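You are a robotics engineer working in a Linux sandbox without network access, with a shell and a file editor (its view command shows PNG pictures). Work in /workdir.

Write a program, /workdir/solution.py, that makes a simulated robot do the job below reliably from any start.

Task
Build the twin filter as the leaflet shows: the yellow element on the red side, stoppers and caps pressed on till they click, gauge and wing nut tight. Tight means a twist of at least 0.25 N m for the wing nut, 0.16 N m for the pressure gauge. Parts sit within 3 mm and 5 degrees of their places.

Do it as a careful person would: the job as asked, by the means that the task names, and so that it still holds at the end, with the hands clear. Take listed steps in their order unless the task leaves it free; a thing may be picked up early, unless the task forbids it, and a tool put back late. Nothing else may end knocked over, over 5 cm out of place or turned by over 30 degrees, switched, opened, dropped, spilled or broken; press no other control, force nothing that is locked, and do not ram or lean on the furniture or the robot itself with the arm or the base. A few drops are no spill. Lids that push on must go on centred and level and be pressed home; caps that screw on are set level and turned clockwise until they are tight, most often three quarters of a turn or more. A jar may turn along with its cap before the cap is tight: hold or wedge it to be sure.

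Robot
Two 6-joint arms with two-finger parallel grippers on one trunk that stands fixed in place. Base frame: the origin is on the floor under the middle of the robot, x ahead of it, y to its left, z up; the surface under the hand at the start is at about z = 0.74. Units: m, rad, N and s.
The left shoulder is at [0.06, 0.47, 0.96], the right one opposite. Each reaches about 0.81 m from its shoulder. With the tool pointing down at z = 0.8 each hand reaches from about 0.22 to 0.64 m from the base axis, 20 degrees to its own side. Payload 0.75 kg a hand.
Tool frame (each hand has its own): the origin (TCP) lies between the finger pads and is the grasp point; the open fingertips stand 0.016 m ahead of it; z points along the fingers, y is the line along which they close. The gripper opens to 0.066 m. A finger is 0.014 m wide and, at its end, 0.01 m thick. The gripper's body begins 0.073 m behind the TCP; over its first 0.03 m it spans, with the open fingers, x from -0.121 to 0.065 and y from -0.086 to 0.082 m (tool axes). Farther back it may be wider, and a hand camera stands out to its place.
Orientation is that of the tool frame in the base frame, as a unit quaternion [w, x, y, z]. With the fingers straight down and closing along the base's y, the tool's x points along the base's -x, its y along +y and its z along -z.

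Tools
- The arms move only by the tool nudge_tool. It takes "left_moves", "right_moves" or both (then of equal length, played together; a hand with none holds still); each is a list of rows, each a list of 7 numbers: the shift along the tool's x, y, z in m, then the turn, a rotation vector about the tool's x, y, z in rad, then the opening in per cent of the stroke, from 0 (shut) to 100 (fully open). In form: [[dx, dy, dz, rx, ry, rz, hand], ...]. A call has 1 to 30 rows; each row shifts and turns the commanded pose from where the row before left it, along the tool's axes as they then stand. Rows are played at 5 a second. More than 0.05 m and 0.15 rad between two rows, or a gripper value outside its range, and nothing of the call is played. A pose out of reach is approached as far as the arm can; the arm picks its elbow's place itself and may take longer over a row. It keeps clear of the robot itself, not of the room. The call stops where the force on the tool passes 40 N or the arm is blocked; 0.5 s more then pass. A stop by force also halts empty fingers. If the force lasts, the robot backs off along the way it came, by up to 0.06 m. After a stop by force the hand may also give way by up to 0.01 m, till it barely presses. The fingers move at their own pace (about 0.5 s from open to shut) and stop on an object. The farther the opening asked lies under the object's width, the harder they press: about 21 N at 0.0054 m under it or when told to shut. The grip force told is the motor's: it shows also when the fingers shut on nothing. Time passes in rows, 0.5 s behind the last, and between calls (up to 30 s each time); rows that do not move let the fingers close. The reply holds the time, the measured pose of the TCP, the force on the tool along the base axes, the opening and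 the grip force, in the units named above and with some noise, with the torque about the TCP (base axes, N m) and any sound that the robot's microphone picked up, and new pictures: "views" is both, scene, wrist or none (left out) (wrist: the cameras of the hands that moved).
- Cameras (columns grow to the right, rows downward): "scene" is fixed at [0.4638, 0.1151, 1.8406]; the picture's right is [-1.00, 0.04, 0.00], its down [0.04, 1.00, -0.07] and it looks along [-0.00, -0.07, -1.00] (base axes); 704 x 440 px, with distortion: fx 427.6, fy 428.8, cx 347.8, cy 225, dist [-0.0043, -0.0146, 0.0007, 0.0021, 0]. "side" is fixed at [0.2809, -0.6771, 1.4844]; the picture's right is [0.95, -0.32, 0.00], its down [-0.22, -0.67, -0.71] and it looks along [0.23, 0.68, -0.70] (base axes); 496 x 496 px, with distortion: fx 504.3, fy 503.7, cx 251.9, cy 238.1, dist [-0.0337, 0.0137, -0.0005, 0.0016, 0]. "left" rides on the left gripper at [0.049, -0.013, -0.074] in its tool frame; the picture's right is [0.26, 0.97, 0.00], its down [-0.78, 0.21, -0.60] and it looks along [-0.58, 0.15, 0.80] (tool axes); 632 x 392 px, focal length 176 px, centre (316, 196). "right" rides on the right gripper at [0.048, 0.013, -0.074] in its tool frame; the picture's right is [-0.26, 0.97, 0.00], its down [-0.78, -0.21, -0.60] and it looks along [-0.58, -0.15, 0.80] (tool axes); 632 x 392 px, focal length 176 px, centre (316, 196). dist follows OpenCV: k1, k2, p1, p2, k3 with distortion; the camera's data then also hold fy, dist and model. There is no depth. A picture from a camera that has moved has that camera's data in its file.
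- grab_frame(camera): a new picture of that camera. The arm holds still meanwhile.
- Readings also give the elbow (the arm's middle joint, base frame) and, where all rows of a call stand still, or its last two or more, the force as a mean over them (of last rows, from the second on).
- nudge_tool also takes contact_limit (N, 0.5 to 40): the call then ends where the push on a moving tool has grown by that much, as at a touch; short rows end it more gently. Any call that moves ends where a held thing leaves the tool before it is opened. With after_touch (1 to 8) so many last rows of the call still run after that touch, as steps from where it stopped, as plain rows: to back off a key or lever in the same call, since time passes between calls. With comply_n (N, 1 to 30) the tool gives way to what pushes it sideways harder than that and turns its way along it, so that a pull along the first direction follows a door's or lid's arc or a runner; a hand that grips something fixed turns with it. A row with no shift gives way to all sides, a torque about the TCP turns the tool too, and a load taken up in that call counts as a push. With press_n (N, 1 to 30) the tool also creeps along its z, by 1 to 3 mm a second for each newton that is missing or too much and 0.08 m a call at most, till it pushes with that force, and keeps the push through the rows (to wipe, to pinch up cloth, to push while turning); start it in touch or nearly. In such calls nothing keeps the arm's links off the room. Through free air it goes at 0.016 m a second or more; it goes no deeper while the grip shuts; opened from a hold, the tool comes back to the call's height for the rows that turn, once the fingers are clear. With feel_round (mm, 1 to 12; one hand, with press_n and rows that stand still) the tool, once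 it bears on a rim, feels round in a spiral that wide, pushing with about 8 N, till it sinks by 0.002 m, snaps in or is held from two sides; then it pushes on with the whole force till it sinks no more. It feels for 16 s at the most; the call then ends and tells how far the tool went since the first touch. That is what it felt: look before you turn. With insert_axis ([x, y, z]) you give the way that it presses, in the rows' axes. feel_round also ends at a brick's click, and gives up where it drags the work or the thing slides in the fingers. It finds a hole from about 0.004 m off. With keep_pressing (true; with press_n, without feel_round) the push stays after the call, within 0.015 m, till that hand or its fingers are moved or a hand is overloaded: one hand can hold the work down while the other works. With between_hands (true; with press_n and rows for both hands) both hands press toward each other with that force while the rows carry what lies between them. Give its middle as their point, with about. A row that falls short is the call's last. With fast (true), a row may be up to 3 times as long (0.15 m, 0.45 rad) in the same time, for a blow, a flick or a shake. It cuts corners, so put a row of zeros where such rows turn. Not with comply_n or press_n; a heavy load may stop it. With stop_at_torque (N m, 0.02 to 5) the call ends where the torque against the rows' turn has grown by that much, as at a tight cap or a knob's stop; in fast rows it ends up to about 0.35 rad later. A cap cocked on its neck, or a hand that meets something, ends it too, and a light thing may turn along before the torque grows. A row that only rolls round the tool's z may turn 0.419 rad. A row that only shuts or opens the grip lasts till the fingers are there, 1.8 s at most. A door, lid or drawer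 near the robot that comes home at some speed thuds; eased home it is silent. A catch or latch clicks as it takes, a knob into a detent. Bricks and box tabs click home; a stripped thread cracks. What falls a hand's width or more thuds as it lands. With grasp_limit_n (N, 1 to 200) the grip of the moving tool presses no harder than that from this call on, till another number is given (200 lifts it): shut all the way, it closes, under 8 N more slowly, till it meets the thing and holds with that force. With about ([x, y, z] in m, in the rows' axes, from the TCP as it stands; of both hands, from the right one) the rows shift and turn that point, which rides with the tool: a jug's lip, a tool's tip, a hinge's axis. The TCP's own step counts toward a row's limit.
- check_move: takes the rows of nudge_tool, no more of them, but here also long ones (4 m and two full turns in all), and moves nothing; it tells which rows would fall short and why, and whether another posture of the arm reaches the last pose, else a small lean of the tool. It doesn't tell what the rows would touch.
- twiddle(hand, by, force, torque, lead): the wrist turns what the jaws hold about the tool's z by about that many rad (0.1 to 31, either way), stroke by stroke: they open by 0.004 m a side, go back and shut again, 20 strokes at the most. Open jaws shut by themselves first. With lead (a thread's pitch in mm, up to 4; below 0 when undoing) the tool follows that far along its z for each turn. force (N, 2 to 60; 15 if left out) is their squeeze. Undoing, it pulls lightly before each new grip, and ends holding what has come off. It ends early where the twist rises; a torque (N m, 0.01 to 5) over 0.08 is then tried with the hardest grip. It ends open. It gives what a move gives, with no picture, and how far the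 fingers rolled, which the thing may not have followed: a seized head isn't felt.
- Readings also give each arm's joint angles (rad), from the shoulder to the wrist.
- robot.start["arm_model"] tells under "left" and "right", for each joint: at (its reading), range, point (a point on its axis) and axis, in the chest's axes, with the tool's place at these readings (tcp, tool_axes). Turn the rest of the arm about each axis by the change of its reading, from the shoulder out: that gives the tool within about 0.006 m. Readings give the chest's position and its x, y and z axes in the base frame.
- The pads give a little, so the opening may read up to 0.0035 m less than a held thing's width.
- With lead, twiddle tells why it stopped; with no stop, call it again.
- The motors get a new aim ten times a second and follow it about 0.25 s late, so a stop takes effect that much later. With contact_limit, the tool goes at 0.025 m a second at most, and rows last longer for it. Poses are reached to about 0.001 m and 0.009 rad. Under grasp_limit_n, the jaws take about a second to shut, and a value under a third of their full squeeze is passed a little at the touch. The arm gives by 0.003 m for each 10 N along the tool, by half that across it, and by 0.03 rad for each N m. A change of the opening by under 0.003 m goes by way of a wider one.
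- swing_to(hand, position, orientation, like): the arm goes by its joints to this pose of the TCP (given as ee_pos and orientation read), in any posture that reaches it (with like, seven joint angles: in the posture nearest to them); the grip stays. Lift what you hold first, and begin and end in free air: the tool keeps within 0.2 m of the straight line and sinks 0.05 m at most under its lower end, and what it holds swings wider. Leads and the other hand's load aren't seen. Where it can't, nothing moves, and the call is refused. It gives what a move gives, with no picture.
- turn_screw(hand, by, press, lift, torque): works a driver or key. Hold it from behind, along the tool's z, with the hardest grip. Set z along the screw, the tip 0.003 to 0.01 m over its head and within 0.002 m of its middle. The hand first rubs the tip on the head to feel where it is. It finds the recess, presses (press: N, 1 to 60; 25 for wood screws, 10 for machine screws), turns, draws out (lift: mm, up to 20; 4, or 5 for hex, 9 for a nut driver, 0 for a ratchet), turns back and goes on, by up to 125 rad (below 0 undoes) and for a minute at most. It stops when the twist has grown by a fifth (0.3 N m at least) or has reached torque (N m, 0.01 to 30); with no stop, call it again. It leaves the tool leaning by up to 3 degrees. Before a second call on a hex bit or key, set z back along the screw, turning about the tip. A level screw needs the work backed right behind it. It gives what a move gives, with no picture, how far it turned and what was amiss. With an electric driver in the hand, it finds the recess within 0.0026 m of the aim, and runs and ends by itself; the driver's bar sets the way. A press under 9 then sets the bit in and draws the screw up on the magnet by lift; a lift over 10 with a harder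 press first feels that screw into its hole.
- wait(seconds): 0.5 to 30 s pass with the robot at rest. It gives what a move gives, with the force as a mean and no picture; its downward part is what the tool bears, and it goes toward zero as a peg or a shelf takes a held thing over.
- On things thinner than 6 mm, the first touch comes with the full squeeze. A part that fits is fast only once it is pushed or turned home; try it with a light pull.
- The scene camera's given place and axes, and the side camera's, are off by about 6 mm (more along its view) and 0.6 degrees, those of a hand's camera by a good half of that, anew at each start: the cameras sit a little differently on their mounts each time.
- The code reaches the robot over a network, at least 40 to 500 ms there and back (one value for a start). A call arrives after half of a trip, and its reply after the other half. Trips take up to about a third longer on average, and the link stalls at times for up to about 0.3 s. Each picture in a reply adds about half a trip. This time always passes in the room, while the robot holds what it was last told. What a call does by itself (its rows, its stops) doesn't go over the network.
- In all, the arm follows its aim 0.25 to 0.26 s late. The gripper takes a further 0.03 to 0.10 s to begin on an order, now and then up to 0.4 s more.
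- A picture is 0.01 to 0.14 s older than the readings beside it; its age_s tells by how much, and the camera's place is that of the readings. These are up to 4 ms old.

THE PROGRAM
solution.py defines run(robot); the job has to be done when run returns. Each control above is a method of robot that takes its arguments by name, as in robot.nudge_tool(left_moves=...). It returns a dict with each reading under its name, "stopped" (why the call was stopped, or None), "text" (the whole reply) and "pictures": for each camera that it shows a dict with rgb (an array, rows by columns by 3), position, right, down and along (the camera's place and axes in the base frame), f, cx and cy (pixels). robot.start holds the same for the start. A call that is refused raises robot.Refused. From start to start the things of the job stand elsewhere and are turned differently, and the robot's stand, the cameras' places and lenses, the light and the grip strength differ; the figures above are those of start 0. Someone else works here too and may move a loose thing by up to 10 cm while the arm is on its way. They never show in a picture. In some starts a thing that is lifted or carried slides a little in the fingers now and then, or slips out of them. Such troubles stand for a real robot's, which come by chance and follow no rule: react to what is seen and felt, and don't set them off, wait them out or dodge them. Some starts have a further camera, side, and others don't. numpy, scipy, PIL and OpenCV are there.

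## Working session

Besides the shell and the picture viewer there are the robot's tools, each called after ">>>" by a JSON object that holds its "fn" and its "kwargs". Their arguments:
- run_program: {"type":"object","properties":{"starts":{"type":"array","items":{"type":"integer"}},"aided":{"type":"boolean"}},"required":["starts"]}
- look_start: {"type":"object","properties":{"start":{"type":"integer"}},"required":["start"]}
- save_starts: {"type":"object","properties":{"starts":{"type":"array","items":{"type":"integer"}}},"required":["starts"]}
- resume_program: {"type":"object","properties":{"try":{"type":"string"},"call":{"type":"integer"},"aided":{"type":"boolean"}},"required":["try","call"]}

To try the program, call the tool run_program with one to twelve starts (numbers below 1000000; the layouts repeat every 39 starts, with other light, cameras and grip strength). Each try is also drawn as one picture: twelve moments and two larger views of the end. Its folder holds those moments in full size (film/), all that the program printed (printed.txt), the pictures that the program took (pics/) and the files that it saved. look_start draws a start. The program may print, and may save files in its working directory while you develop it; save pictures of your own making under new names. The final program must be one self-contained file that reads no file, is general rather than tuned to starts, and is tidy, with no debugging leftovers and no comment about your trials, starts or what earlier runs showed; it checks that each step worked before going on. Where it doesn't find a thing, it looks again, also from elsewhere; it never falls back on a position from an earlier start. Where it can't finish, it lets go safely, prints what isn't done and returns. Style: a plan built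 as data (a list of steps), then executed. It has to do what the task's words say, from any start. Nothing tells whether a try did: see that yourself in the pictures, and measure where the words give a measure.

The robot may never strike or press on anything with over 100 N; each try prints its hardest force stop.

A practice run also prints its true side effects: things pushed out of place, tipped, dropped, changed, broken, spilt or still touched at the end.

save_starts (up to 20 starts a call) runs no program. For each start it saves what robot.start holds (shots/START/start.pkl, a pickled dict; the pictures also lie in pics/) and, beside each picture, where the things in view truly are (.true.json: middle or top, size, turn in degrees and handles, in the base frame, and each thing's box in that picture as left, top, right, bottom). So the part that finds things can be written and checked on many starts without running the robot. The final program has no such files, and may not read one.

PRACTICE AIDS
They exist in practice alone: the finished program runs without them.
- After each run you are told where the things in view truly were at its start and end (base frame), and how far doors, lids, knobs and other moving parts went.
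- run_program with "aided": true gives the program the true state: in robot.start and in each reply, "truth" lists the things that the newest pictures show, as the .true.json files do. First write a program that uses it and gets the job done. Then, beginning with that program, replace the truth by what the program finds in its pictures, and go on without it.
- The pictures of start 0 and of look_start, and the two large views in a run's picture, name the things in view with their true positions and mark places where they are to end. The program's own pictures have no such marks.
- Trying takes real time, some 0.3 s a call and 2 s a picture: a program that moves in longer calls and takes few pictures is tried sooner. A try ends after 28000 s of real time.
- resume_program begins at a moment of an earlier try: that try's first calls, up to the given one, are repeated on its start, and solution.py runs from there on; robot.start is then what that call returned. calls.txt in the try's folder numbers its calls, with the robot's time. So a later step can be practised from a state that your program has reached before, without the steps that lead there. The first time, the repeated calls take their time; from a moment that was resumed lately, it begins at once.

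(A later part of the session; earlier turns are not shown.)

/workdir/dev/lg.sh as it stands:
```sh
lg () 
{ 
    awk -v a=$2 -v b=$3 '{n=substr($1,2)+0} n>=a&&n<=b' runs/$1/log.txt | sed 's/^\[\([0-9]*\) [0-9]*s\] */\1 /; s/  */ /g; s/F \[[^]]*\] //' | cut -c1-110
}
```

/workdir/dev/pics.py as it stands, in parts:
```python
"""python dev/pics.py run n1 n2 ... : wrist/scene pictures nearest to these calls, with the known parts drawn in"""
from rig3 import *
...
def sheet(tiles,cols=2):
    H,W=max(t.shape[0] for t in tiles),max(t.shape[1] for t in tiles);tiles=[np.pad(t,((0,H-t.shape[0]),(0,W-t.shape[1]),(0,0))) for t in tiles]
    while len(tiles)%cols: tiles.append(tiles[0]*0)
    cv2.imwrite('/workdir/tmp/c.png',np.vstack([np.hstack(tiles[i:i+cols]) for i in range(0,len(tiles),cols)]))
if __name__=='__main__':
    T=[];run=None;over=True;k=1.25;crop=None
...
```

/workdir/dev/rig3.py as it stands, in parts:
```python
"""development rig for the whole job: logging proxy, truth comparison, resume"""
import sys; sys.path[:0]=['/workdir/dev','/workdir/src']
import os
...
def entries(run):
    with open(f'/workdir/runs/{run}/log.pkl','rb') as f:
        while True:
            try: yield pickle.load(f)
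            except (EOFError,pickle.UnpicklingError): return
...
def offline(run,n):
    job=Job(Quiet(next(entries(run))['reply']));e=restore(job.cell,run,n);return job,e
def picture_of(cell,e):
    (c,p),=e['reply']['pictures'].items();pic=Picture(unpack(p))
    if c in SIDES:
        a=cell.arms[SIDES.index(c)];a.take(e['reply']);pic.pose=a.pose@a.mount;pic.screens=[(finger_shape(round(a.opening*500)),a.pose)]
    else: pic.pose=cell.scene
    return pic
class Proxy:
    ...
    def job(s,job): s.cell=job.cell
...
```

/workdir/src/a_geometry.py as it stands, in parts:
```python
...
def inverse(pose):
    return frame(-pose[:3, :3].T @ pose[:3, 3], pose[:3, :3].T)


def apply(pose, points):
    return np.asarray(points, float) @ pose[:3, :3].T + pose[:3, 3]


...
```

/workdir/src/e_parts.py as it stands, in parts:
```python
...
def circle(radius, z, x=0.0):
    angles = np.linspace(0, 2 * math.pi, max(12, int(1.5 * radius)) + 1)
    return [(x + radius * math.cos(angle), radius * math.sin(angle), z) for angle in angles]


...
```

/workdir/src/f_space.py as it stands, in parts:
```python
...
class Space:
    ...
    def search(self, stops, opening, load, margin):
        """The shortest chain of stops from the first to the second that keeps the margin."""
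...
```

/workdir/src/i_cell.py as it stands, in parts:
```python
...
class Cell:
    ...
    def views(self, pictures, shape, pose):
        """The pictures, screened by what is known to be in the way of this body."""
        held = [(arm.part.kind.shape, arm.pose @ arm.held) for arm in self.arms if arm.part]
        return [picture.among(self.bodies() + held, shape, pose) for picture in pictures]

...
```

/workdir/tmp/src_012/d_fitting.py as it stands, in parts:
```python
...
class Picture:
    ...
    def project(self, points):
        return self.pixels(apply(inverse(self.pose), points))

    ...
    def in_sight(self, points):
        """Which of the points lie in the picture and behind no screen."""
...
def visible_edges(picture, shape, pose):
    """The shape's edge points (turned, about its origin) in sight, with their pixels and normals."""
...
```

```bash
cd /workdir; cat > dev/desc.py <<'EOF'
"""descents through a mouth: python dev/desc.py keyword first_aim runs..."""
import sys,re,glob
key,first=sys.argv[1:3]
for run in sys.argv[3:]:
  for f in sorted(glob.glob(f'/workdir/runs/{run}*/log.txt')):
    on=False;cur=None;lean=''
    def flush(x):
        global cur
        if cur: print(f.split('/')[-2][1:].replace('_start','/'),lean,cur,x)
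        cur=None
    for l in open(f):
        if 'MOVE' in l: flush('');on=key in l.split('|')[1] and "'to'" not in l;side=l.split('|')[1].split()[0][0]
        if not on: continue
        if m:=re.search(r'grasp \d+ lean (\S+)',l): lean=side+m[1]
        if m:=re.search(r' to (\S+) \[(.*?)\]',l):
            v=[float(x) for x in m[2].split()]
            if m[1]==first: flush('');cur=l.split()[0][1:]+':'
            if cur: cur+=' (%.1f,%.1f)%.1f'%tuple(v) if len(cur)<48 else ' %.1f'%v[2]
        elif 'STUCK' in l: flush('STUCK')
        elif 'hover' in l or 'DONE' in l: flush('')
EOF
python dev/desc.py ring 16 012 013
```

```text
12/1 l-20 342: (-1.0,0.0)15.1 (-1.1,-0.0)13.8 (-1.1,0.2)10.9 8.1 4.8 2.2 2.2 
12/10 l-20 264: (0.5,0.9)18.2 (0.3,-0.2)12.3 (0.4,0.2)9.6 (-0.2,1.1)7.0 4.2 3.2 3.1 
12/10 l20 309: (0.7,0.5)16.6 (0.8,-0.0)13.7 (0.6,0.3)13.8 (0.5,0.7)13.9 STUCK
12/10 l20 319: (0.5,-0.4)16.7 (1.0,0.0)14.4 (0.6,0.5)13.1 (0.2,0.4)13.1 STUCK
12/10 l20 327: (-1.7,-0.3)14.9 (-0.3,0.2)13.3 (-0.2,0.4)10.5 7.6 5.0 3.4 2.4 
12/11 l10 395: (0.3,-0.5)16.4 (1.1,-0.1)15.0 (0.6,-0.0)13.5 9.3 8.1 8.1 STUCK
12/11 l10 411: (0.1,-0.5)16.0 (-0.2,-0.9)12.1 (0.0,0.0)10.1 6.0 3.6 2.5 2.5 
12/11 r30 487: (-0.1,-0.6)15.9 (-0.1,0.1)12.7 (0.3,-0.5)9.0 7.6 4.5 2.9 1.9 
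12/13 l10 389: (1.1,-0.7)17.7 (-0.1,0.4)13.5 (-0.9,0.6)10.8 7.8 4.1 3.1 1.7 
12/13 l20 456: (0.1,-1.1)15.8 (0.5,-0.2)13.8 (-0.3,-0.9)10.8 7.8 4.5 0.7 1.5 
12/13 r30 499: (-0.4,0.1)15.6 (-0.8,0.1)14.3 (-0.5,0.1)12.7 11.5 8.2 7.7 STUCK
12/13 r30 517: (-1.3,2.0)20.4 (-1.1,2.3)18.2 (0.4,0.1)10.7 8.7 4.5 4.5 4.8 
13/12 l0 530: (0.4,1.4)18.2 (0.7,1.2)15.3 (0.8,1.3)13.9 (0.2,1.8)11.7 5.6 4.1 2.7 
13/12 l-10 583: (0.3,-0.5)15.9 (0.9,1.2)14.8 (-0.3,0.2)8.8 (0.6,0.3)8.9 6.5 3.2 1.6 
13/16 l10 415: (1.4,0.3)16.3 (2.0,1.1)14.9 (2.4,1.5)13.6 (1.6,2.4)12.7 STUCK
13/16 l10 425: (0.4,1.8)17.8 (-0.1,0.8)13.8 (1.5,0.0)12.3 (1.5,0.1)9.7 4.4 1.8 1.2 
13/16 r20 497: (1.5,0.1)16.2 (0.6,0.3)14.4 (-0.0,1.1)13.6 (0.4,0.6)11.4 10.3 STUCK
13/16 r20 516: (-0.2,-0.9)16.2 (-1.1,-0.3)13.9 (-0.9,0.5)13.7 11.7 7.8 7.8 STUCK
13/16 r20 526: (-0.0,-0.2)15.4 (-0.8,-0.8)13.4 (-0.8,-0.4)13.0 10.2 8.4 8.0 STUCK
13/16 r20 540: (1.1,0.3)17.6 (-1.2,1.0)17.7 (-1.4,0.8)15.2 14.5 STUCK
13/16 r20 558: (-3.0,-1.8)18.7 (-3.6,-1.6)16.4 (-4.1,-2.1)12.7 11.1 7.9 8.1 STUCK
13/16 r20 578: (0.2,-1.1)15.4 (-0.2,0.3)15.3 (-0.6,0.5)13.0 8.6 3.6 1.2 0.7 
13/18 l-10 463: (0.2,0.1)17.7 (0.9,0.9)16.2 (-0.4,0.5)11.3 (-0.7,0.6)9.7 6.1 4.0 4.1 
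13/18 l50 517: (0.6,1.1)17.4 (0.2,1.0)15.1 (1.4,0.1)14.2 (2.1,0.4)14.2 STUCK
13/18 l50 525: (-0.1,0.3)15.6 (1.2,0.0)15.0 (2.1,-0.1)15.4 13.4 STUCK
13/18 l50 535: (0.8,0.7)18.5 (-0.9,0.7)11.9 (0.8,1.7)10.5 (-0.5,1.6)6.3 5.2 2.4 2.6 
13/2 l10 384: (-0.3,0.2)16.3 (0.4,-0.5)12.9 (0.5,-0.4)10.5 7.6 3.7 1.3 1.1 
13/2 r30 429: (-0.1,-0.9)15.7 (0.4,0.3)12.3 (-0.7,0.5)11.7 7.2 4.8 1.2 -0.4 
13/24 r10 411: (0.9,-0.7)17.3 (-0.1,-1.3)14.7 (0.1,-1.0)13.9 7.8 4.4 2.2 0.5 
13/24 l40 464: (-0.6,0.5)16.5 (0.6,1.4)12.0 (0.2,0.2)10.3 (0.6,0.2)8.7 6.3 6.3 4.9 
13/24 r0 526: (0.8,-1.5)16.2 (0.6,0.1)14.3 (0.6,-0.8)13.5 9.2 8.8 7.3 STUCK
13/24 r0 546: (-0.7,-0.2)16.3 (0.2,-0.3)14.8 (0.9,-0.2)11.8 10.9 10.7 STUCK
13/24 r-20 604: (0.6,0.1)16.2 (-0.3,-0.2)13.1 (0.1,-0.3)9.3 7.3 3.7 3.9 3.9 
13/27 l0 466: (0.1,0.9)18.3 (-0.4,0.4)14.7 (-0.2,0.6)13.2 8.5 5.0 2.2 2.2 
13/27 l20 523: (-0.8,0.4)17.1 (0.0,0.6)14.1 (0.0,0.2)8.9 (0.6,0.4)9.5 9.5 2.6 2.2 
13/29 l10 426: (-0.4,-0.8)15.7 (0.1,-0.2)14.6 (-0.4,-0.3)11.6 7.5 4.7 1.9 1.5 
13/29 l10 475: (-0.0,-0.5)16.9 (1.2,-0.1)14.0 (0.6,0.5)11.7 10.5 9.9 STUCK
13/29 l20 558: (0.3,-0.5)15.5 (0.1,-0.0)13.5 (0.2,-0.1)11.1 6.1 2.7 2.2 2.4 
13/35 l10 418: (2.1,0.9)17.7 (2.1,0.9)16.1 (1.9,1.5)15.1 (2.2,1.8)14.1 STUCK
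13/35 l10 428: (-0.2,-0.7)17.1 (-0.6,-1.0)12.5 (0.7,0.0)11.3 7.9 6.5 1.1 1.2 
13/35 r10 510: (0.4,0.4)16.9 (-0.5,1.2)15.0 (-1.0,0.3)13.9 10.1 9.0 8.0 STUCK
13/35 r10 520: (0.4,-2.7)16.2 (0.2,0.3)15.1 (-0.4,-0.8)11.1 8.7 6.3 4.2 3.3 
```

```bash
cd /workdir; source dev/lg.sh; for s in 35 18 29 37 24 9 27 12; do echo == $s; grep -E "TROUBLE|SLID|WRONG|weak|STOCK missing \[.+\]|to', " runs/013_start$s/log.txt | sed 's/^\[\([0-9]*\) [0-9]*s\] */\1 /; s/  */ /g; s/array//; s/cpu.*//' | grep -v "held 0" | awk '{k=$0; sub(/^[0-9]+ /,"",k); if(!(k in seen)){seen[k]=1; print}}' | cut -c1-130 | head -24; done
```

```text
== 35
441 MOVE lay a seal ring on the blue side | left seal ring cost 5.1 ('to', ([304., -8.])) 
667 TROUBLE the green stopper is not where it was
790 TROUBLE the base is not where it was
== 18
391 TROUBLE the blue port cap lies the other way up
== 29
295 MOVE press the red cap on the red port | right polished tube cost 2.4 ('to', ([ 612., -544.])) 
483 TROUBLE the base is not where it was
726 TROUBLE the left arm was stopped: stopped in row 11 (left hand): the held thing left the tool; the commanded pose is now the m
804 TROUBLE no hand can get at the polished tube
 cell.robot.say('TROUBLE', trouble) #dev
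== 37
60 found blue port cap 0.75 [ 650. -284. 747.] tilt 2 true-est [-92. 26. 2.] tilt 1 WRONG
60 found blue yoke 0.74 [ 585. -272. 749.] tilt 1 true-est [ 1. 0. 11.] tilt 11 WRONG
62 weak blue yoke 0.12 151/316 None true-est [ 1. 0. 11.] tilt 11 WRONG
62 TROUBLE the blue yoke seems to have moved
82 weak blue port cap 0.39 162/110 None true-est [-92. 26. 0.] tilt 1 WRONG
332 MOVE press the blue cap on the blue port | right tube lid cost 2.2 ('to', ([ 584., -548.])) 
334 TROUBLE the tube lid is not where it was
355 MOVE press the blue cap on the blue port | right tube lid cost 1.9 ('to', ([ 564., -540.])) 
381 MOVE press the blue cap on the blue port | right polished tube cost 2.6 ('to', ([ 572., -436.])) 
385 weak blue port cap 0.40 50/110 None true-est [-92. 27. 0.] tilt 1 WRONG
405 MOVE press the blue cap on the blue port | right polished tube cost 2.3 ('to', ([ 572., -436.])) 
429 MOVE press the blue cap on the blue port | right polished tube cost 2.5 ('to', ([ 584., -448.])) 
431 weak blue port cap 0.34 35/110 None true-est [-92. 27. 0.] tilt 0 WRONG
455 MOVE press the blue cap on the blue port | right polished tube cost 2.3 ('to', ([ 592., -444.])) 
481 MOVE press the blue cap on the blue port | right polished tube cost 2.4 ('to', ([ 588., -444.])) 
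504 MOVE press the blue cap on the blue port | right polished tube cost 2.3 ('to', ([ 580., -440.])) 
530 MOVE press the blue cap on the blue port | right polished tube cost 2.4 ('to', ([ 560., -444.])) 
532 weak blue port cap 0.38 45/110 None true-est [-92. 27. 0.] tilt 0 WRONG
554 MOVE press the blue cap on the blue port | right polished tube cost 2.3 ('to', ([ 568., -436.])) 
== 24
236 weak blue yoke 0.01 174/244 None true-est [-51. 58. 0.] tilt 90 WRONG
236 TROUBLE the blue yoke seems to have moved
255 weak blue yoke 0.05 765/244 None true-est [-52. 57. 0.] tilt 90 WRONG
326 MOVE lay a seal ring on the red side | left seal ring cost 5.3 ('to', ([248., -44.])) 
368 TROUBLE the right arm finds no free way
474 TROUBLE the seal ring does not sit in its place
553 TROUBLE the right arm was stopped: stopped in row 9 (right hand): the held thing left the tool; the commanded pose is now the 
577 weak seal ring 0.26 434/304 None true-est [-60. -13. 7.] tilt 17 WRONG
810 TROUBLE the right arm was stopped: stopped in row 7 (right hand): the held thing left the tool; the commanded pose is now the 
953 TROUBLE the yoke had to be pushed over
== 9
58 found red port cap 0.96 [342. -45. 769.] tilt 18 true-est [ 198. -249. -20.] tilt 0 WRONG
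270 TROUBLE the jaws did not close on the red port cap
322 weak red port cap 0.35 163/110 None true-est [ 210. -242. -42.] tilt 0 WRONG
410 weak red port cap 0.35 418/110 None true-est [ 207. -241. -46.] tilt 0 WRONG
440 weak red port cap 0.39 258/110 None true-est [ 207. -242. -47.] tilt 0 WRONG
471 weak red port cap 0.33 292/110 None true-est [ 207. -240. -46.] tilt 0 WRONG
471 found red port cap 0.99 [346. -44. 777.] tilt 92 true-est [ 194. -250. -28.] tilt 0 WRONG
471 TROUBLE no hand can get at the red port cap
488 weak red port cap 0.39 320/110 None true-est [ 194. -250. -33.] tilt 0 WRONG
== 27
275 MOVE press the red cap on the red port | left blue yoke cost 10.1 ('to', ([552., 556.])) 
293 TROUBLE the left arm was stopped: stopped in row 5 (left hand): the force on the tool passed its limit at 40 N (the readings a
295 TROUBLE back the left arm was stopped: stopped in row 9 (left hand): the arm was blocked; the commanded pose is now the measur
325 MOVE press the red cap on the red port | left polished tube cost 2.9 ('to', ([328., 552.])) 
576 TROUBLE the white filter element is not where it was
727 TROUBLE the green stopper cannot be fitted as it is held
985 TROUBLE the left arm was stopped: stopped in row 1 (left hand): the held thing left the tool; the commanded pose is now the me
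== 12
674 weak green stopper 0.36 80/254 None true-est [-0. 2. -1.] tilt 46
711 TROUBLE the jaws did not close on the green stopper
731 weak green stopper 0.26 507/254 None true-est [21. 9. -1.] tilt 0 WRONG
780 TROUBLE the left arm was stopped: stopped in row 7 (left hand): the held thing left the tool; the commanded pose is now the me
```

```bash
cd /workdir; cat > tmp/v1.py <<'EOF'
import sys; sys.path[:0]=['/workdir/dev','/workdir/src']
from pics import *
def around(run,lo,hi,pt,half=.1,most=4,over=False):
    """crops round a point in the pictures of these calls"""
    E=[e for e in entries(run) if lo<=e['n']<=hi and e['reply'].get('pictures')];job,_=offline(run,E[-1]['n']);cell=job.cell;T=[]
    for e in E:
        pic=picture_of(cell,e);p=np.array(pt)
        if not pic.in_sight(p[None])[0]: continue
        u=pic.project(p);d=apply(inverse(pic.pose),p)[2];r=half*pic.focal[0]/d;k=150/r
        M=np.array([[k,0,150-k*u[0]],[0,k,150-k*u[1]]]);im=cv2.warpAffine(pic.rgb[:,:,::-1].copy(),M,(300,300),flags=cv2.INTER_CUBIC)
        if over:
            for q in cell.parts:
                for v in visible_edges(cell.views([pic],q.kind.shape,q.pose)[0],q.kind.shape,q.pose)[1]: cv2.circle(im,tuple(np.round(M@np.r_[v,1]).astype(int)),1,(255,0,255),-1)
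        cv2.putText(im,f"{run[4:]} {e['n']}",(5,18),0,.5,(0,255,255),1);T.append((d/pic.focal[0],im))
    T=[t for _,t in sorted(T,key=lambda t:t[0])[:most]]
    return T+[np.zeros((300,300,3),np.uint8)]*(most-len(T))
if __name__=='__main__':
    sheet(around('013_start9',35,58,(.544,-.31,.75))+around('013_start37',35,60,(.59,-.27,.75))+around('013_start37',62,82,(.59,-.27,.75),over=True),4)
EOF
cp tmp/v1.py dev/crops.py; python dev/crops.py && echo ok
```

```text
ok
```

View /workdir/tmp/c.png

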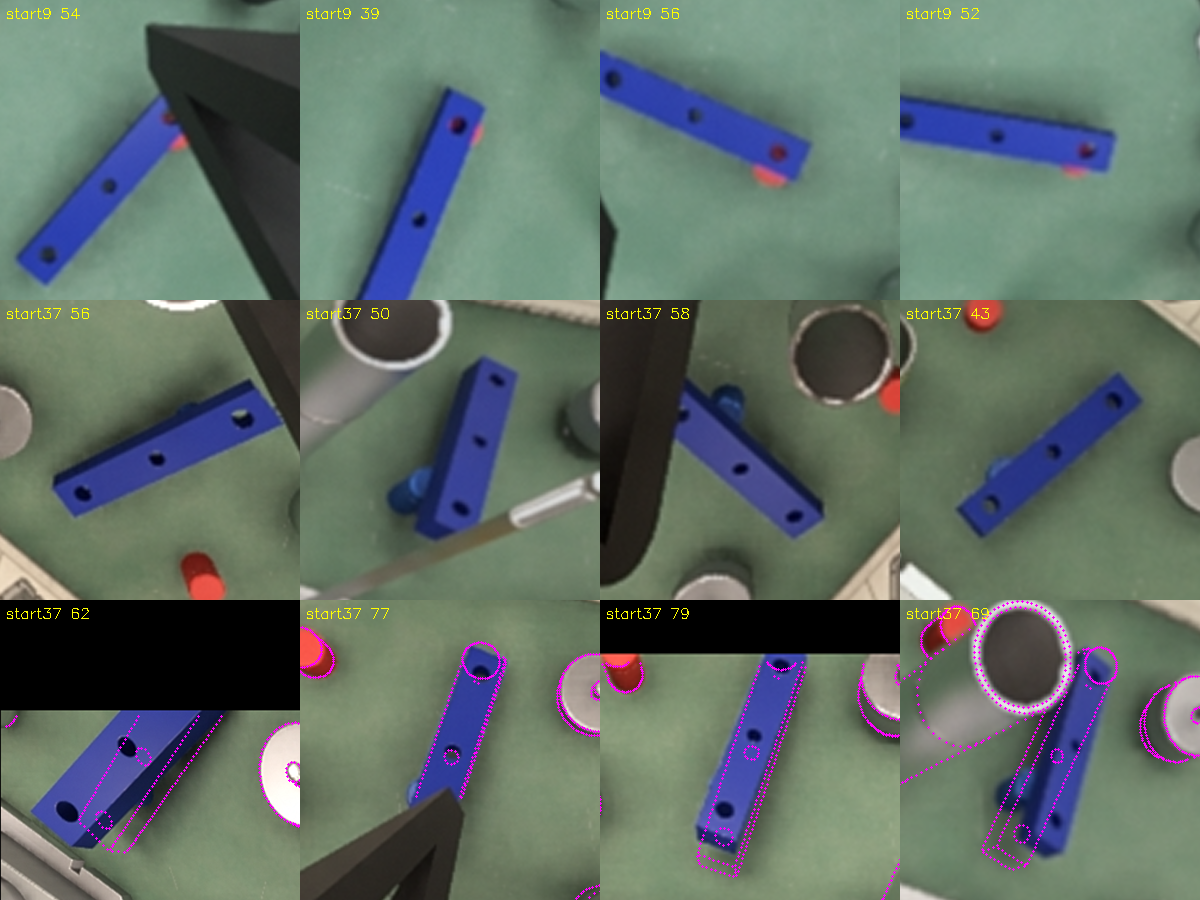

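```bash
cd /workdir; source dev/lg.sh; lg 013_start29 474 486 | tail -8;  lg 013_start29 700 830 | grep -v " to [0-9-]" | cut -c1-140 | head -50; python - <<'EOF'
import sys; sys.path[:0]=['/workdir/dev','/workdir/src']
from crops import *
sheet(around('013_start29',780,804,(.459,.029,.785),half=.14,over=True)+around('013_start29',727,745,(.459,.029,.785),half=.14,over=True),4)
EOF
```

```text
479 STUCK
481 held 0.60 212 SLID [ 1. 0.1 -1.6 0.2 13.6 -0.1] op 52.6
481 base 0.59 220 [-1.4 -0.1 -0.9 0.2 -0.3 -0.1]
481 hover [ 0.3 1. 20.1] tilt 13.7 op 52.6 true [ 1.1 1.3 19.7] tilt 14
483 held 0.63 213 False [ 2. 0.1 -0.8 0.3 -1.4 -0.1] op 52.1
483 base 0.34 243 [ 0.4 6.3 -1.3 0.1 -0.1 1.2]
483 base 0.39 250 [-2. 10.8 1.9 -0.2 -0.2 0.7]
483 TROUBLE the base is not where it was
701 held 0.67 93 False [ 0.1 -0.4 -0.2 0.3 -0.3 0. ] op 14.7
701 base 0.74 372 [ 0. 0.8 -0.3 -0. -0. 0. ]
701 onto 0.56 95 [-0.5 -0.5 -0.3 -0.1 -0.2 0. ]
701 hover [-0.6 1.4 13. ] tilt 0.9 op 14.7 true [ 0.7 0.2 13.5] tilt 1
703 held 0.68 93 False [ 0. -0.4 -0.2 0.3 -0.4 0. ] op 14.7
703 base 0.74 404 [ 0.2 -0.3 -0.1 -0. -0. -0. ]
703 onto 0.59 93 [-0.7 -0.5 -0.4 0.1 -0.4 0. ]
703 hover [-0.7 -0.4 14.5] tilt 0.4 op 14.7 true [ 0.7 -1.8 14.5] tilt 0
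708 TEXT ['heard: snap']
709 F 6 [ 0.3 0.9 -0.2] tilt 0.6 op 14.7 
712 DONE press a stopper into the white element true [-0.3 -0.8 0.5] tilt 0 ([0.382, 0.03], -91.0)
714 MOVE set a tube on the red side | left polished tube cost 1.1 cpu 85
714 grasp 0 lean 20 az 21 cost 1.1
716 sight 0.45 240 sur 4 False [ 1.4 -0.2 -1.8 0.1 0.2 0. ]
716 grasp 0 lean 20 az 21 cost 1.1
718 sight 0.44 241 sur 3 False [-0.4 -0.6 0.7 -0.2 -0.3 -0. ]
718 grasp 0 lean 20 az 21 cost 1.1
721 at grasp 0 [ 0.8 0.9 0.2 0. -0.2 0.2]
723 gripped 49.5 force 32.5
725 held 0.50 238 False [ 0.7 -0.4 -0.4 0.3 0.7 -0.1] op 49.5
726 TEXT ['stopped in row 11 (left hand): the held thing left the tool; the commanded pose is now the measured
726 TROUBLE the left arm was stopped: stopped in row 11 (left hand): the held thing left the tool; the command
731 scene base 0.72 [-0.9 0. 0.2 -0. -0. 0.1]
748 found polished tube 0.80 [461. 28. 786.] tilt 68 true-est [-0. 2. -0.] tilt 67
748 STOCK missing []
748 MOVE set a tube on the red side | right polished tube cost 1.8 cpu 99
748 grasp 0 lean -30 az 12 cost 1.8
750 sight 0.67 178 sur 1 False [-0.5 -0.6 -0.6 -0.1 -0.3 -0.5]
750 grasp 0 lean -30 az 12 cost 1.9
752 sight 0.72 174 sur 2 False [-0.9 0.5 -0.6 0.1 0.2 -0. ]
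752 grasp 0 lean -30 az 12 cost 1.8
757 at grasp 1.5 [-0.4 0.7 -0.1 -0. 0.2 0.1]
759 gripped 48.8 force 32.8
761 held 0.66 173 False [-0.2 0.1 -1.2 -0.3 -0.7 0.2] op 48.8
764 held 0.63 174 False [-0.2 -0. -1.3 0.1 -0.7 -0.2] op 48.8
764 base 0.71 175 [ 0.5 0.4 -0.1 0. 0. -0.2]
764 hover [ 0.6 -7.5 110.7] tilt 0.5 op 48.8 true [ 57.7 59.2 -47.3] tilt 67
766 held 0.63 174 False [-0.1 0. -1.3 -0. -0.7 -0.1] op 48.8
766 base 0.68 179 [ 0.7 -0.2 0.2 0. -0. -0. ]
766 hover [ 1. -2. 107.7] tilt 0.4 op 48.8 true [ 57.7 59.2 -47.3] tilt 67
768 held 0.65 174 False [-0.2 -0.1 -1.2 0. -0.7 -0.1] op 48.8
768 base 0.72 167 [-0.8 0.2 -0.2 0.1 -0. -0.1]
768 hover [ -0.5 1.5 110.9] tilt 0.3 op 48.8 true [ 57.7 59.2 -47.3] tilt 67
770 held 0.64 174 False [-0.1 -0.1 -1.2 0.1 -0.7 -0.1] op 48.8
770 base 0.70 185 [ 0. 0.2 -0.1 0. 0. 0.1]
770 hover [ -0. 0.2 104.8] tilt 0.2 op 48.8 true [ 57.7 59.2 -47.3] tilt 67
779 held 0.64 174 False [-0.2 -0.3 -1. 0.1 -0.6 0.1] op 48.8
779 base 0.67 180 [-0.2 -0.3 -0.1 -0. 0.1 0. ]
779 hover [-0.4 1. 85.4] tilt 0.3 op 48.8 true [-0.4 2.2 86.7] tilt 0
781 held 0.53 174 False [-0.2 -2.9 -0.8 1.3 -0.6 0.6] op 48.8
```

View /workdir/tmp/c.png

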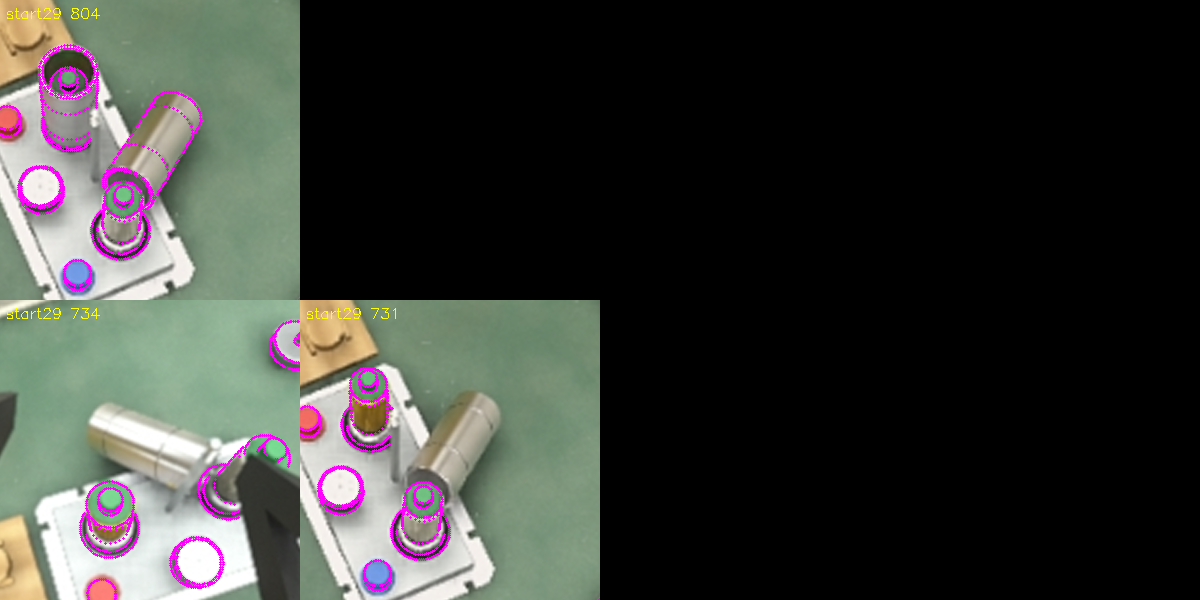

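```bash
cd /workdir; ls; wc -l src/*.py; ls dev; nproc; free -g
```

```text
dev
pics
runs
shots
solution.py
src
start0
tmp
   100 src/a_geometry.py
   114 src/b_shapes.py
   266 src/c_arm.py
   259 src/d_fitting.py
   195 src/e_parts.py
   215 src/ee_finding.py
   127 src/f_space.py
    62 src/g_calibration.py
   111 src/h_grasps.py
   243 src/i_cell.py
   341 src/j_handling.py
   148 src/k_planning.py
   181 src/l_job.py
  2362 total
__pycache__
ba.py
build.py
common.py
crops.py
data.py
desc.py
ed.py
lg.sh
names.py
pics.py
probe1.py
probe2.py
probe3.py
rig.py
rig2.py
rig3.py
scr.py
stub.py
view.py
x0.py
2
               total        used        free      shared  buff/cache   available
Mem:               3           0           3           0           0           3
Swap:              0           0           0
```

```bash
cd /workdir; cat src/l_job.py
```

```text
from k_planning import *  #dev


# ---------------------------------------------------------------- the job

MOST_MOVES, MOST_TURNS = 12, 9


class Job:
    """Works through the plan; after any trouble it clears the hands, looks again and plans anew."""

    def __init__(self, robot):
        self.cell = Cell(robot)
        self.hands = {arm: Hand(self.cell, arm) for arm in self.cell.arms}
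        self.planner = Planner(self.cell)

    def part_of(self, step):
        return next((part for part in self.cell.parts if part.step is step), None)

    def left_to_do(self):
        return [step for step in PLAN if not (self.part_of(step) and self.part_of(step).done)]

    def take_again(self, part, hand):
        """Takes hold of a part on the base, with this hand unless the other does better; gives hand, grip and seat."""
        biting = part.twist > 0.6 * part.step.twist
        for _ in range(3):
            options = [(cost + 3 * (each is not hand) - 10 * (biting and grip.firm and run > 40 * DEG), each, grip, tool)
                       for each in self.hands.values() for cost, grip, tool, run in each.regrasps(part)]
            cost, chosen, grip, tool = min(options, key=lambda option: option[0])
            self.cell.robot.say('  next', chosen.arm.side, grip.width, 'cost %.1f lean %.0f' % (cost, 180 - tilt(tool) / DEG))  #dev
            if not np.isfinite(cost):
                break
            if hand and hand is not chosen:
                hand.withdraw(part)
                self.cell.park(hand.arm)
            hand, seat = chosen, chosen.regrasp(part, grip, tool)
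            if seat is not None:
                return hand, grip, seat
        raise Trouble(f"no hand can take hold of the {part.kind.name}")

    def screw(self, part, hand=None):
        """Turns a part that sits on its thread, stroke by stroke, till fresh grips find it tight at once."""
        step, turned, turned_low, stops, height = part.step, 0.0, 0.0, 0, math.inf
        while stops < (2 if height < 1.5 * MM else 3):
            if turned > MOST_TURNS * 2 * math.pi:
                part.step = None if height > 2 * MM else step
                raise Lost(f"the {part.kind.name} does not get tight")
            hand, grip, seat = self.take_again(part, hand)
            height, reserve = hand.height(seat), 1.6 if grip.firm and turned_low < 3 * math.pi else 1.2
            angle, hard = hand.stroke(step, seat, reserve * step.twist)
            hand.leave_on(step, seat, height)
            turned, turned_low = turned + max(angle, 30 * DEG), turned_low + angle * (height < MM)
            stops = hard * (stops + 1 if angle < 70 * DEG else 1)
        part.done = height < 3.5 * MM
        hand.withdraw(part)

    def press(self, part, step, hand, seat):
        """Presses the held part till it clicks and lets go; it is done unless it is heard to come off again."""
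        hand.press(seat)
        part.done = True
        hand.leave_on(step, seat)
        hand.withdraw(part)
        part.done = hand.clicked()

    def fit(self, hand, step):
        """Puts the held part on the base in the way that the step asks for."""
        part = hand.arm.part
        hand.bring(step)
        hand.arm.heard.clear()
        seat = hand.insert(step)
        if step.way == "screw":
            part.step, part.on_base = step, shifted(step.seat, UP * step.rest * MM)
            hand.stroke(step, seat, 1.2 * step.twist)
            hand.leave_on(step, seat, step.rest * MM)
            self.screw(part, hand)
        elif step.way == "press":
            self.press(part, step, hand, seat)
        else:
            part.done = True
            hand.leave_on(step, seat)
            hand.withdraw(part)
            hand.inspect(part)

    def finish(self, part):
        """Goes on with a part that sits on its place but is not yet tight or home."""
        if part.step.way == "screw":
            return self.screw(part)
        hand, _, seat = self.take_again(part, None)
        hand.arm.heard.clear()
        self.press(part, part.step, hand, seat)

    def work_on(self, step):
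        """Makes one move towards the step."""
        if self.part_of(step):
            return self.finish(self.part_of(step))
        move = self.planner.next_move(step)
        self.cell.robot.move(step, move)  #dev
        if not np.isfinite(move.cost):
            raise Lost(f"no hand can get at the {step.kind.name}")
        hand = self.hands[move.arm]
        if move.part.kind is EDGEWISE_YOKE:
            hand.topple(move.part)
            raise Lost("the yoke had to be pushed over")
        hand.pick(move.part, move.wanted)
        if move.place is None:
            self.fit(hand, step)
        else:
            hand.put_down(move.place)

    def empty(self, hand):
        """Frees the hand of its part: on its seat, on the open table, or as one that has been lost."""
        arm, part = hand.arm, hand.arm.part
        arm.stay(2)
        if part.step:
            hand.let_go()
        elif not hand.holds():
            hand.let_go()
            step = self.left_to_do()[0]
            seat = self.cell.base @ shifted(step.seat, UP * step.rest * MM)
            if norm((part.pose - seat)[:2, 3]) < 0.015:
                part.pose = frame(seat[:3, 3], rot_z(heading(part.pose[:3, 0])))
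            else:
                self.cell.parts.remove(part)
        else:
            arm.lift(0.04)
            for slant in part.kind.rests:
                places = [entry for entry, _ in zip(self.planner.free_places(part, slant, [arm]), range(40))]
                costs = [hand.placings(place)[1].min() + crowding for place, crowding in places]
                if np.isfinite(costs).any():
                    return hand.put_down(places[np.argmin(costs)][0], watch=False)
            raise Trouble(f"there is no place for the {part.kind.name}")

    def stand_back(self):
        """Empties both hands and parks the arms, with some tries."""
        for hand in self.hands.values():
            for attempt in range(4):
                try:
                    if hand.arm.part:
                        self.empty(hand)
                    if attempt or self.cell.space(hand.arm).clearance(hand.arm.joints[None], hand.arm.opening) < 0.01:
                        hand.arm.lift(0.04)
                    self.cell.park(hand.arm)
                    break
                except Trouble as trouble:
                    print(f"Standing back: {trouble}.")
                    self.cell.robot.say('TROUBLE back', trouble)  #dev

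    def run(self):
        cell, moves, lost = self.cell, dict.fromkeys(PLAN, 0), True
        cell.survey()
        cell.robot.surveyed()  #dev
        while self.left_to_do() and moves[self.left_to_do()[0]] < MOST_MOVES:
            try:
                if not lost:
                    cell.check(cell.look_down(), cell.parts)
                else:
                    cell.take_stock()
                lost, step = False, self.left_to_do()[0]
                moves[step] += 1
                self.work_on(step)
                cell.robot.done(step)  #dev
            except Trouble as trouble:
                print(f"Trying again: {trouble}.")
                cell.robot.say('TROUBLE', trouble)  #dev
                moves[self.left_to_do()[0]] += lost
                lost = lost or isinstance(trouble, Lost)
            self.stand_back()


def run(robot):
    job = Job(robot)
    job.cell.robot.job(job)  #dev
    try:
        job.run()
    except Trouble as trouble:
        print(f"Giving up: {trouble}.")
        job.stand_back()
    for step in job.left_to_do():
        print(f"Not done: {step.name}.")
    if not job.left_to_do():
        print("The twin filter is built.")
```

```bash
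cd /workdir; cat src/a_geometry.py src/b_shapes.py
```

```text
import math
from copy import copy
from dataclasses import dataclass
from functools import lru_cache
from itertools import chain, combinations

import cv2
import numpy as np
from scipy.sparse.csgraph import dijkstra
from scipy.spatial import ConvexHull
from scipy.spatial.transform import Rotation

MM = 0.001
DEG = math.pi / 180
UP = np.array([0.0, 0.0, 1.0])
TABLE = 0.74
SIDES = ("left", "right")


# ---------------------------------------------------------------- rigid motions

def rot(vector):
    return cv2.Rodrigues(np.asarray(vector, float).reshape(3, 1))[0]


def rotvec(matrix):
    return Rotation.from_matrix(matrix).as_rotvec()


def rot_z(angle):
    c, s = math.cos(angle), math.sin(angle)
    return np.array([[c, -s, 0], [s, c, 0], [0, 0, 1]])


def frame(origin=(0, 0, 0), axes=None):
    pose = np.eye(4)
    pose[:3, 3] = origin
    if axes is not None:
        pose[:3, :3] = axes
    return pose


def inverse(pose):
    return frame(-pose[:3, :3].T @ pose[:3, 3], pose[:3, :3].T)


def apply(pose, points):
    return np.asarray(points, float) @ pose[:3, :3].T + pose[:3, 3]


def shifted(pose, shift):
    return frame(pose[:3, 3] + shift, pose[:3, :3])


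def nudged(pose, twist):
    """The pose shifted by twist[:3] and turned about its own origin by twist[3:]."""
    return frame(pose[:3, 3] + twist[:3], rot(twist[3:]) @ pose[:3, :3])


def offset(start, end):
    """The twist that takes start to end, see nudged."""
    return np.r_[end[:3, 3] - start[:3, 3], rotvec(end[:3, :3] @ start[:3, :3].T)]


def norm(vector):
    return float(np.linalg.norm(vector))


def unit(vector):
    return np.asarray(vector, float) / max(norm(vector), 1e-12)


def skew(v):
    return np.array([[0, -v[2], v[1]], [v[2], 0, -v[0]], [-v[1], v[0], 0.0]])


def lever(arm):
    """Maps a twist about one point to the same motion about a point that lies arm away."""
    matrix = np.eye(6)
    matrix[:3, 3:] = -skew(arm)
    return matrix


def turn_between(start, end):
    """The smallest turn, as a rotation vector, that takes one direction to the other."""
    axis = np.cross(start, end)
    return unit(axis) * math.atan2(norm(axis), float(np.dot(start, end)))


def heading(vector):
    return math.atan2(vector[1], vector[0])


def tilt(pose):
    return math.acos(max(-1.0, min(1.0, pose[2, 2])))


def spread(shift, turn):
    """The covariance of a twist, from standard deviations in mm and degrees."""
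    return np.diag(np.r_[np.broadcast_to(shift, 3) * MM, np.broadcast_to(turn, 3) * DEG] ** 2)
from a_geometry import *  #dev


# ---------------------------------------------------------------- shapes

class Shape:
    """A body of upright round and convex pieces. Sizes are given in mm.

    rounds: (x, y, radius, bore radius, bottom, top); slabs: (outline, bottom, top), the
    outline counter-clockwise; marks: polylines that show as edges but hide nothing;
    lumps: corner lists of convex pieces that hide but show no edges.
    """

    def __init__(self, rounds=(), slabs=(), marks=(), lumps=(), pitch=3.0):
        self.rounds = np.array(rounds, float).reshape(-1, 6) * MM
        self.slabs = [(np.array(outline, float) * MM, low * MM, high * MM) for outline, low, high in slabs]
        self.pitch = pitch * MM
        lines, circles = [np.array(mark, float) * MM for mark in marks], []
        for outline, low, high in self.slabs:
            loop = np.vstack([outline, outline[:1]])
            lines += [np.c_[loop, np.full(len(loop), z)] for z in (low, high)]
            lines += [np.array([[x, y, low], [x, y, high]]) for x, y in outline if high - low > 2 * self.pitch]
        for x, y, radius, bore, low, high in self.rounds:
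            heights = (low, high) if high - low > 1.5 * MM else (high,)
            circles += [(x, y, r, z) for r in (radius, bore) if r > 0 for z in heights]
        samples = [self.along(a, b) for line in lines for a, b in zip(line, line[1:])]
        samples += [self.around(*circle) for circle in circles]
        self.points = np.vstack([points for points, _ in samples])
        self.tangents = np.vstack([tangents for _, tangents in samples])
        self.low, self.high = self.points.min(0), self.points.max(0)
        self.middle = (self.low + self.high) / 2
        self.reach = float(np.linalg.norm(self.points - self.middle, axis=1).max())
        self.lumps = [np.array(lump, float) * MM for lump in lumps]
        hulls = [np.unique(ConvexHull(lump).equations.round(7), axis=0) for lump in self.lumps]
        pieces = [self.faces(*slab) for slab in self.slabs] + [(hull[:, :3], -hull[:, 3]) for hull in hulls]
        self.normals = np.vstack([normals for normals, _ in pieces] + [np.zeros((0, 3))])
        self.limits = np.concatenate([limits for _, limits in pieces] + [[]])[:, None]
        self.pieces = np.cumsum([0] + [len(limits) for _, limits in pieces])[:-1]

    def along(self, start, end):
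        count = max(1, int(norm(end - start) / self.pitch / 1.5))
        share = (np.arange(count)[:, None] + 0.5) / count
        return start + share * (end - start), np.tile(unit(end - start), (count, 1))

    def around(self, x, y, radius, z):
        count = max(12, int(2 * math.pi * radius / self.pitch))
        angle = np.arange(count) * 2 * math.pi / count
        cos, sin = np.cos(angle), np.sin(angle)
        return np.c_[x + radius * cos, y + radius * sin, np.full(count, z)], np.c_[-sin, cos, 0 * cos]

    @staticmethod
    def faces(outline, low, high):
        side = np.roll(outline, -1, 0) - outline
        normals = np.c_[side[:, 1], -side[:, 0], np.zeros(len(side))] / np.linalg.norm(side, axis=1)[:, None]
        return np.vstack([normals, UP, -UP]), np.r_[(normals[:, :2] * outline).sum(1), high, -low]

    def edges(self, eye):
        """Points and tangents of all edges, the round pieces' outlines from this eye included."""
        points, tangents = [self.points], [self.tangents]
        for x, y, radius, _, low, high in self.rounds:
            if high - low < 3.5 * MM:
                continue
            away = eye[:2] - (x, y)
            half = math.acos(min(1.0, radius / max(norm(away), 1e-6)))
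            for angle in (heading(away) - half, heading(away) + half):
                foot = np.array([x + radius * math.cos(angle), y + radius * math.sin(angle), low])
                line = self.along(foot, foot + UP * (high - low))
                points.append(line[0])
                tangents.append(line[1])
        return np.vstack(points), np.vstack(tangents)

    def hides(self, points, eye, grow=-0.3 * MM):
        """Which of the points the body, grown by that much, hides from the eye."""
        ray = eye - points
        ray = np.where(np.abs(ray) < 1e-9, 1e-9, ray)
        hidden = np.zeros(len(points), bool)
        if len(self.pieces):
            rate = self.normals @ ray.T + 1e-13
            step = (self.limits + grow - self.normals @ points.T) / rate
            enter = np.maximum.reduceat(np.where(rate < 0, step, 0), self.pieces)
            leave = np.minimum.reduceat(np.where(rate < 0, 1, step), self.pieces)
            hidden |= (np.minimum(leave, 1) > np.maximum(enter, 0)).any(0)
        if len(self.rounds):
            x, y, radius, bore, low, high = self.rounds.T[:, :, None]
            dx, dy = points[:, 0] - x, points[:, 1] - y
            flat = ray[:, 0] ** 2 + ray[:, 1] ** 2
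            nearest = -(dx * ray[:, 0] + dy * ray[:, 1]) / flat
            miss = (dx ** 2 + dy ** 2) / flat - nearest ** 2
            outer = np.sqrt(((radius + grow) ** 2 / flat - miss).clip(0))
            inner = np.sqrt((((bore > 0) * (bore - grow).clip(0)) ** 2 / flat - miss).clip(0))
            bottom, top = (low - grow - points[:, 2]) / ray[:, 2], (high + grow - points[:, 2]) / ray[:, 2]
            enter = np.maximum(np.minimum(bottom, top), nearest - outer).clip(0)
            leave = np.minimum(np.maximum(bottom, top), nearest + outer).clip(None, 1)
            hidden |= ((leave > enter) & ((enter < nearest - inner) | (leave > nearest + inner))).any(0)
        return hidden

    def distance(self, points):
        """How far each point lies from the body, bores counted as filled; below 0 inside."""
        best = np.full(len(points), 1.0)
        for piece in np.split(self.normals @ points.T - self.limits, self.pieces)[1:]:
            best = np.minimum(best, piece.max(0))
        for x, y, radius, _, low, high in self.rounds:
            side = np.hypot(points[:, 0] - x, points[:, 1] - y) - radius
            end = np.maximum(low - points[:, 2], points[:, 2] - high)
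            best = np.minimum(best, np.hypot(side.clip(0), end.clip(0)) + np.maximum(side, end).clip(None, 0))
        return best


def box(x0, x1, y0, y1, corner=0.0):
    if not corner:
        return [(x0, y0), (x1, y0), (x1, y1), (x0, y1)]
    c = corner
    return [(x0 + c, y0), (x1 - c, y0), (x1, y0 + c), (x1, y1 - c),
            (x1 - c, y1), (x0 + c, y1), (x0, y1 - c), (x0, y0 + c)]
```

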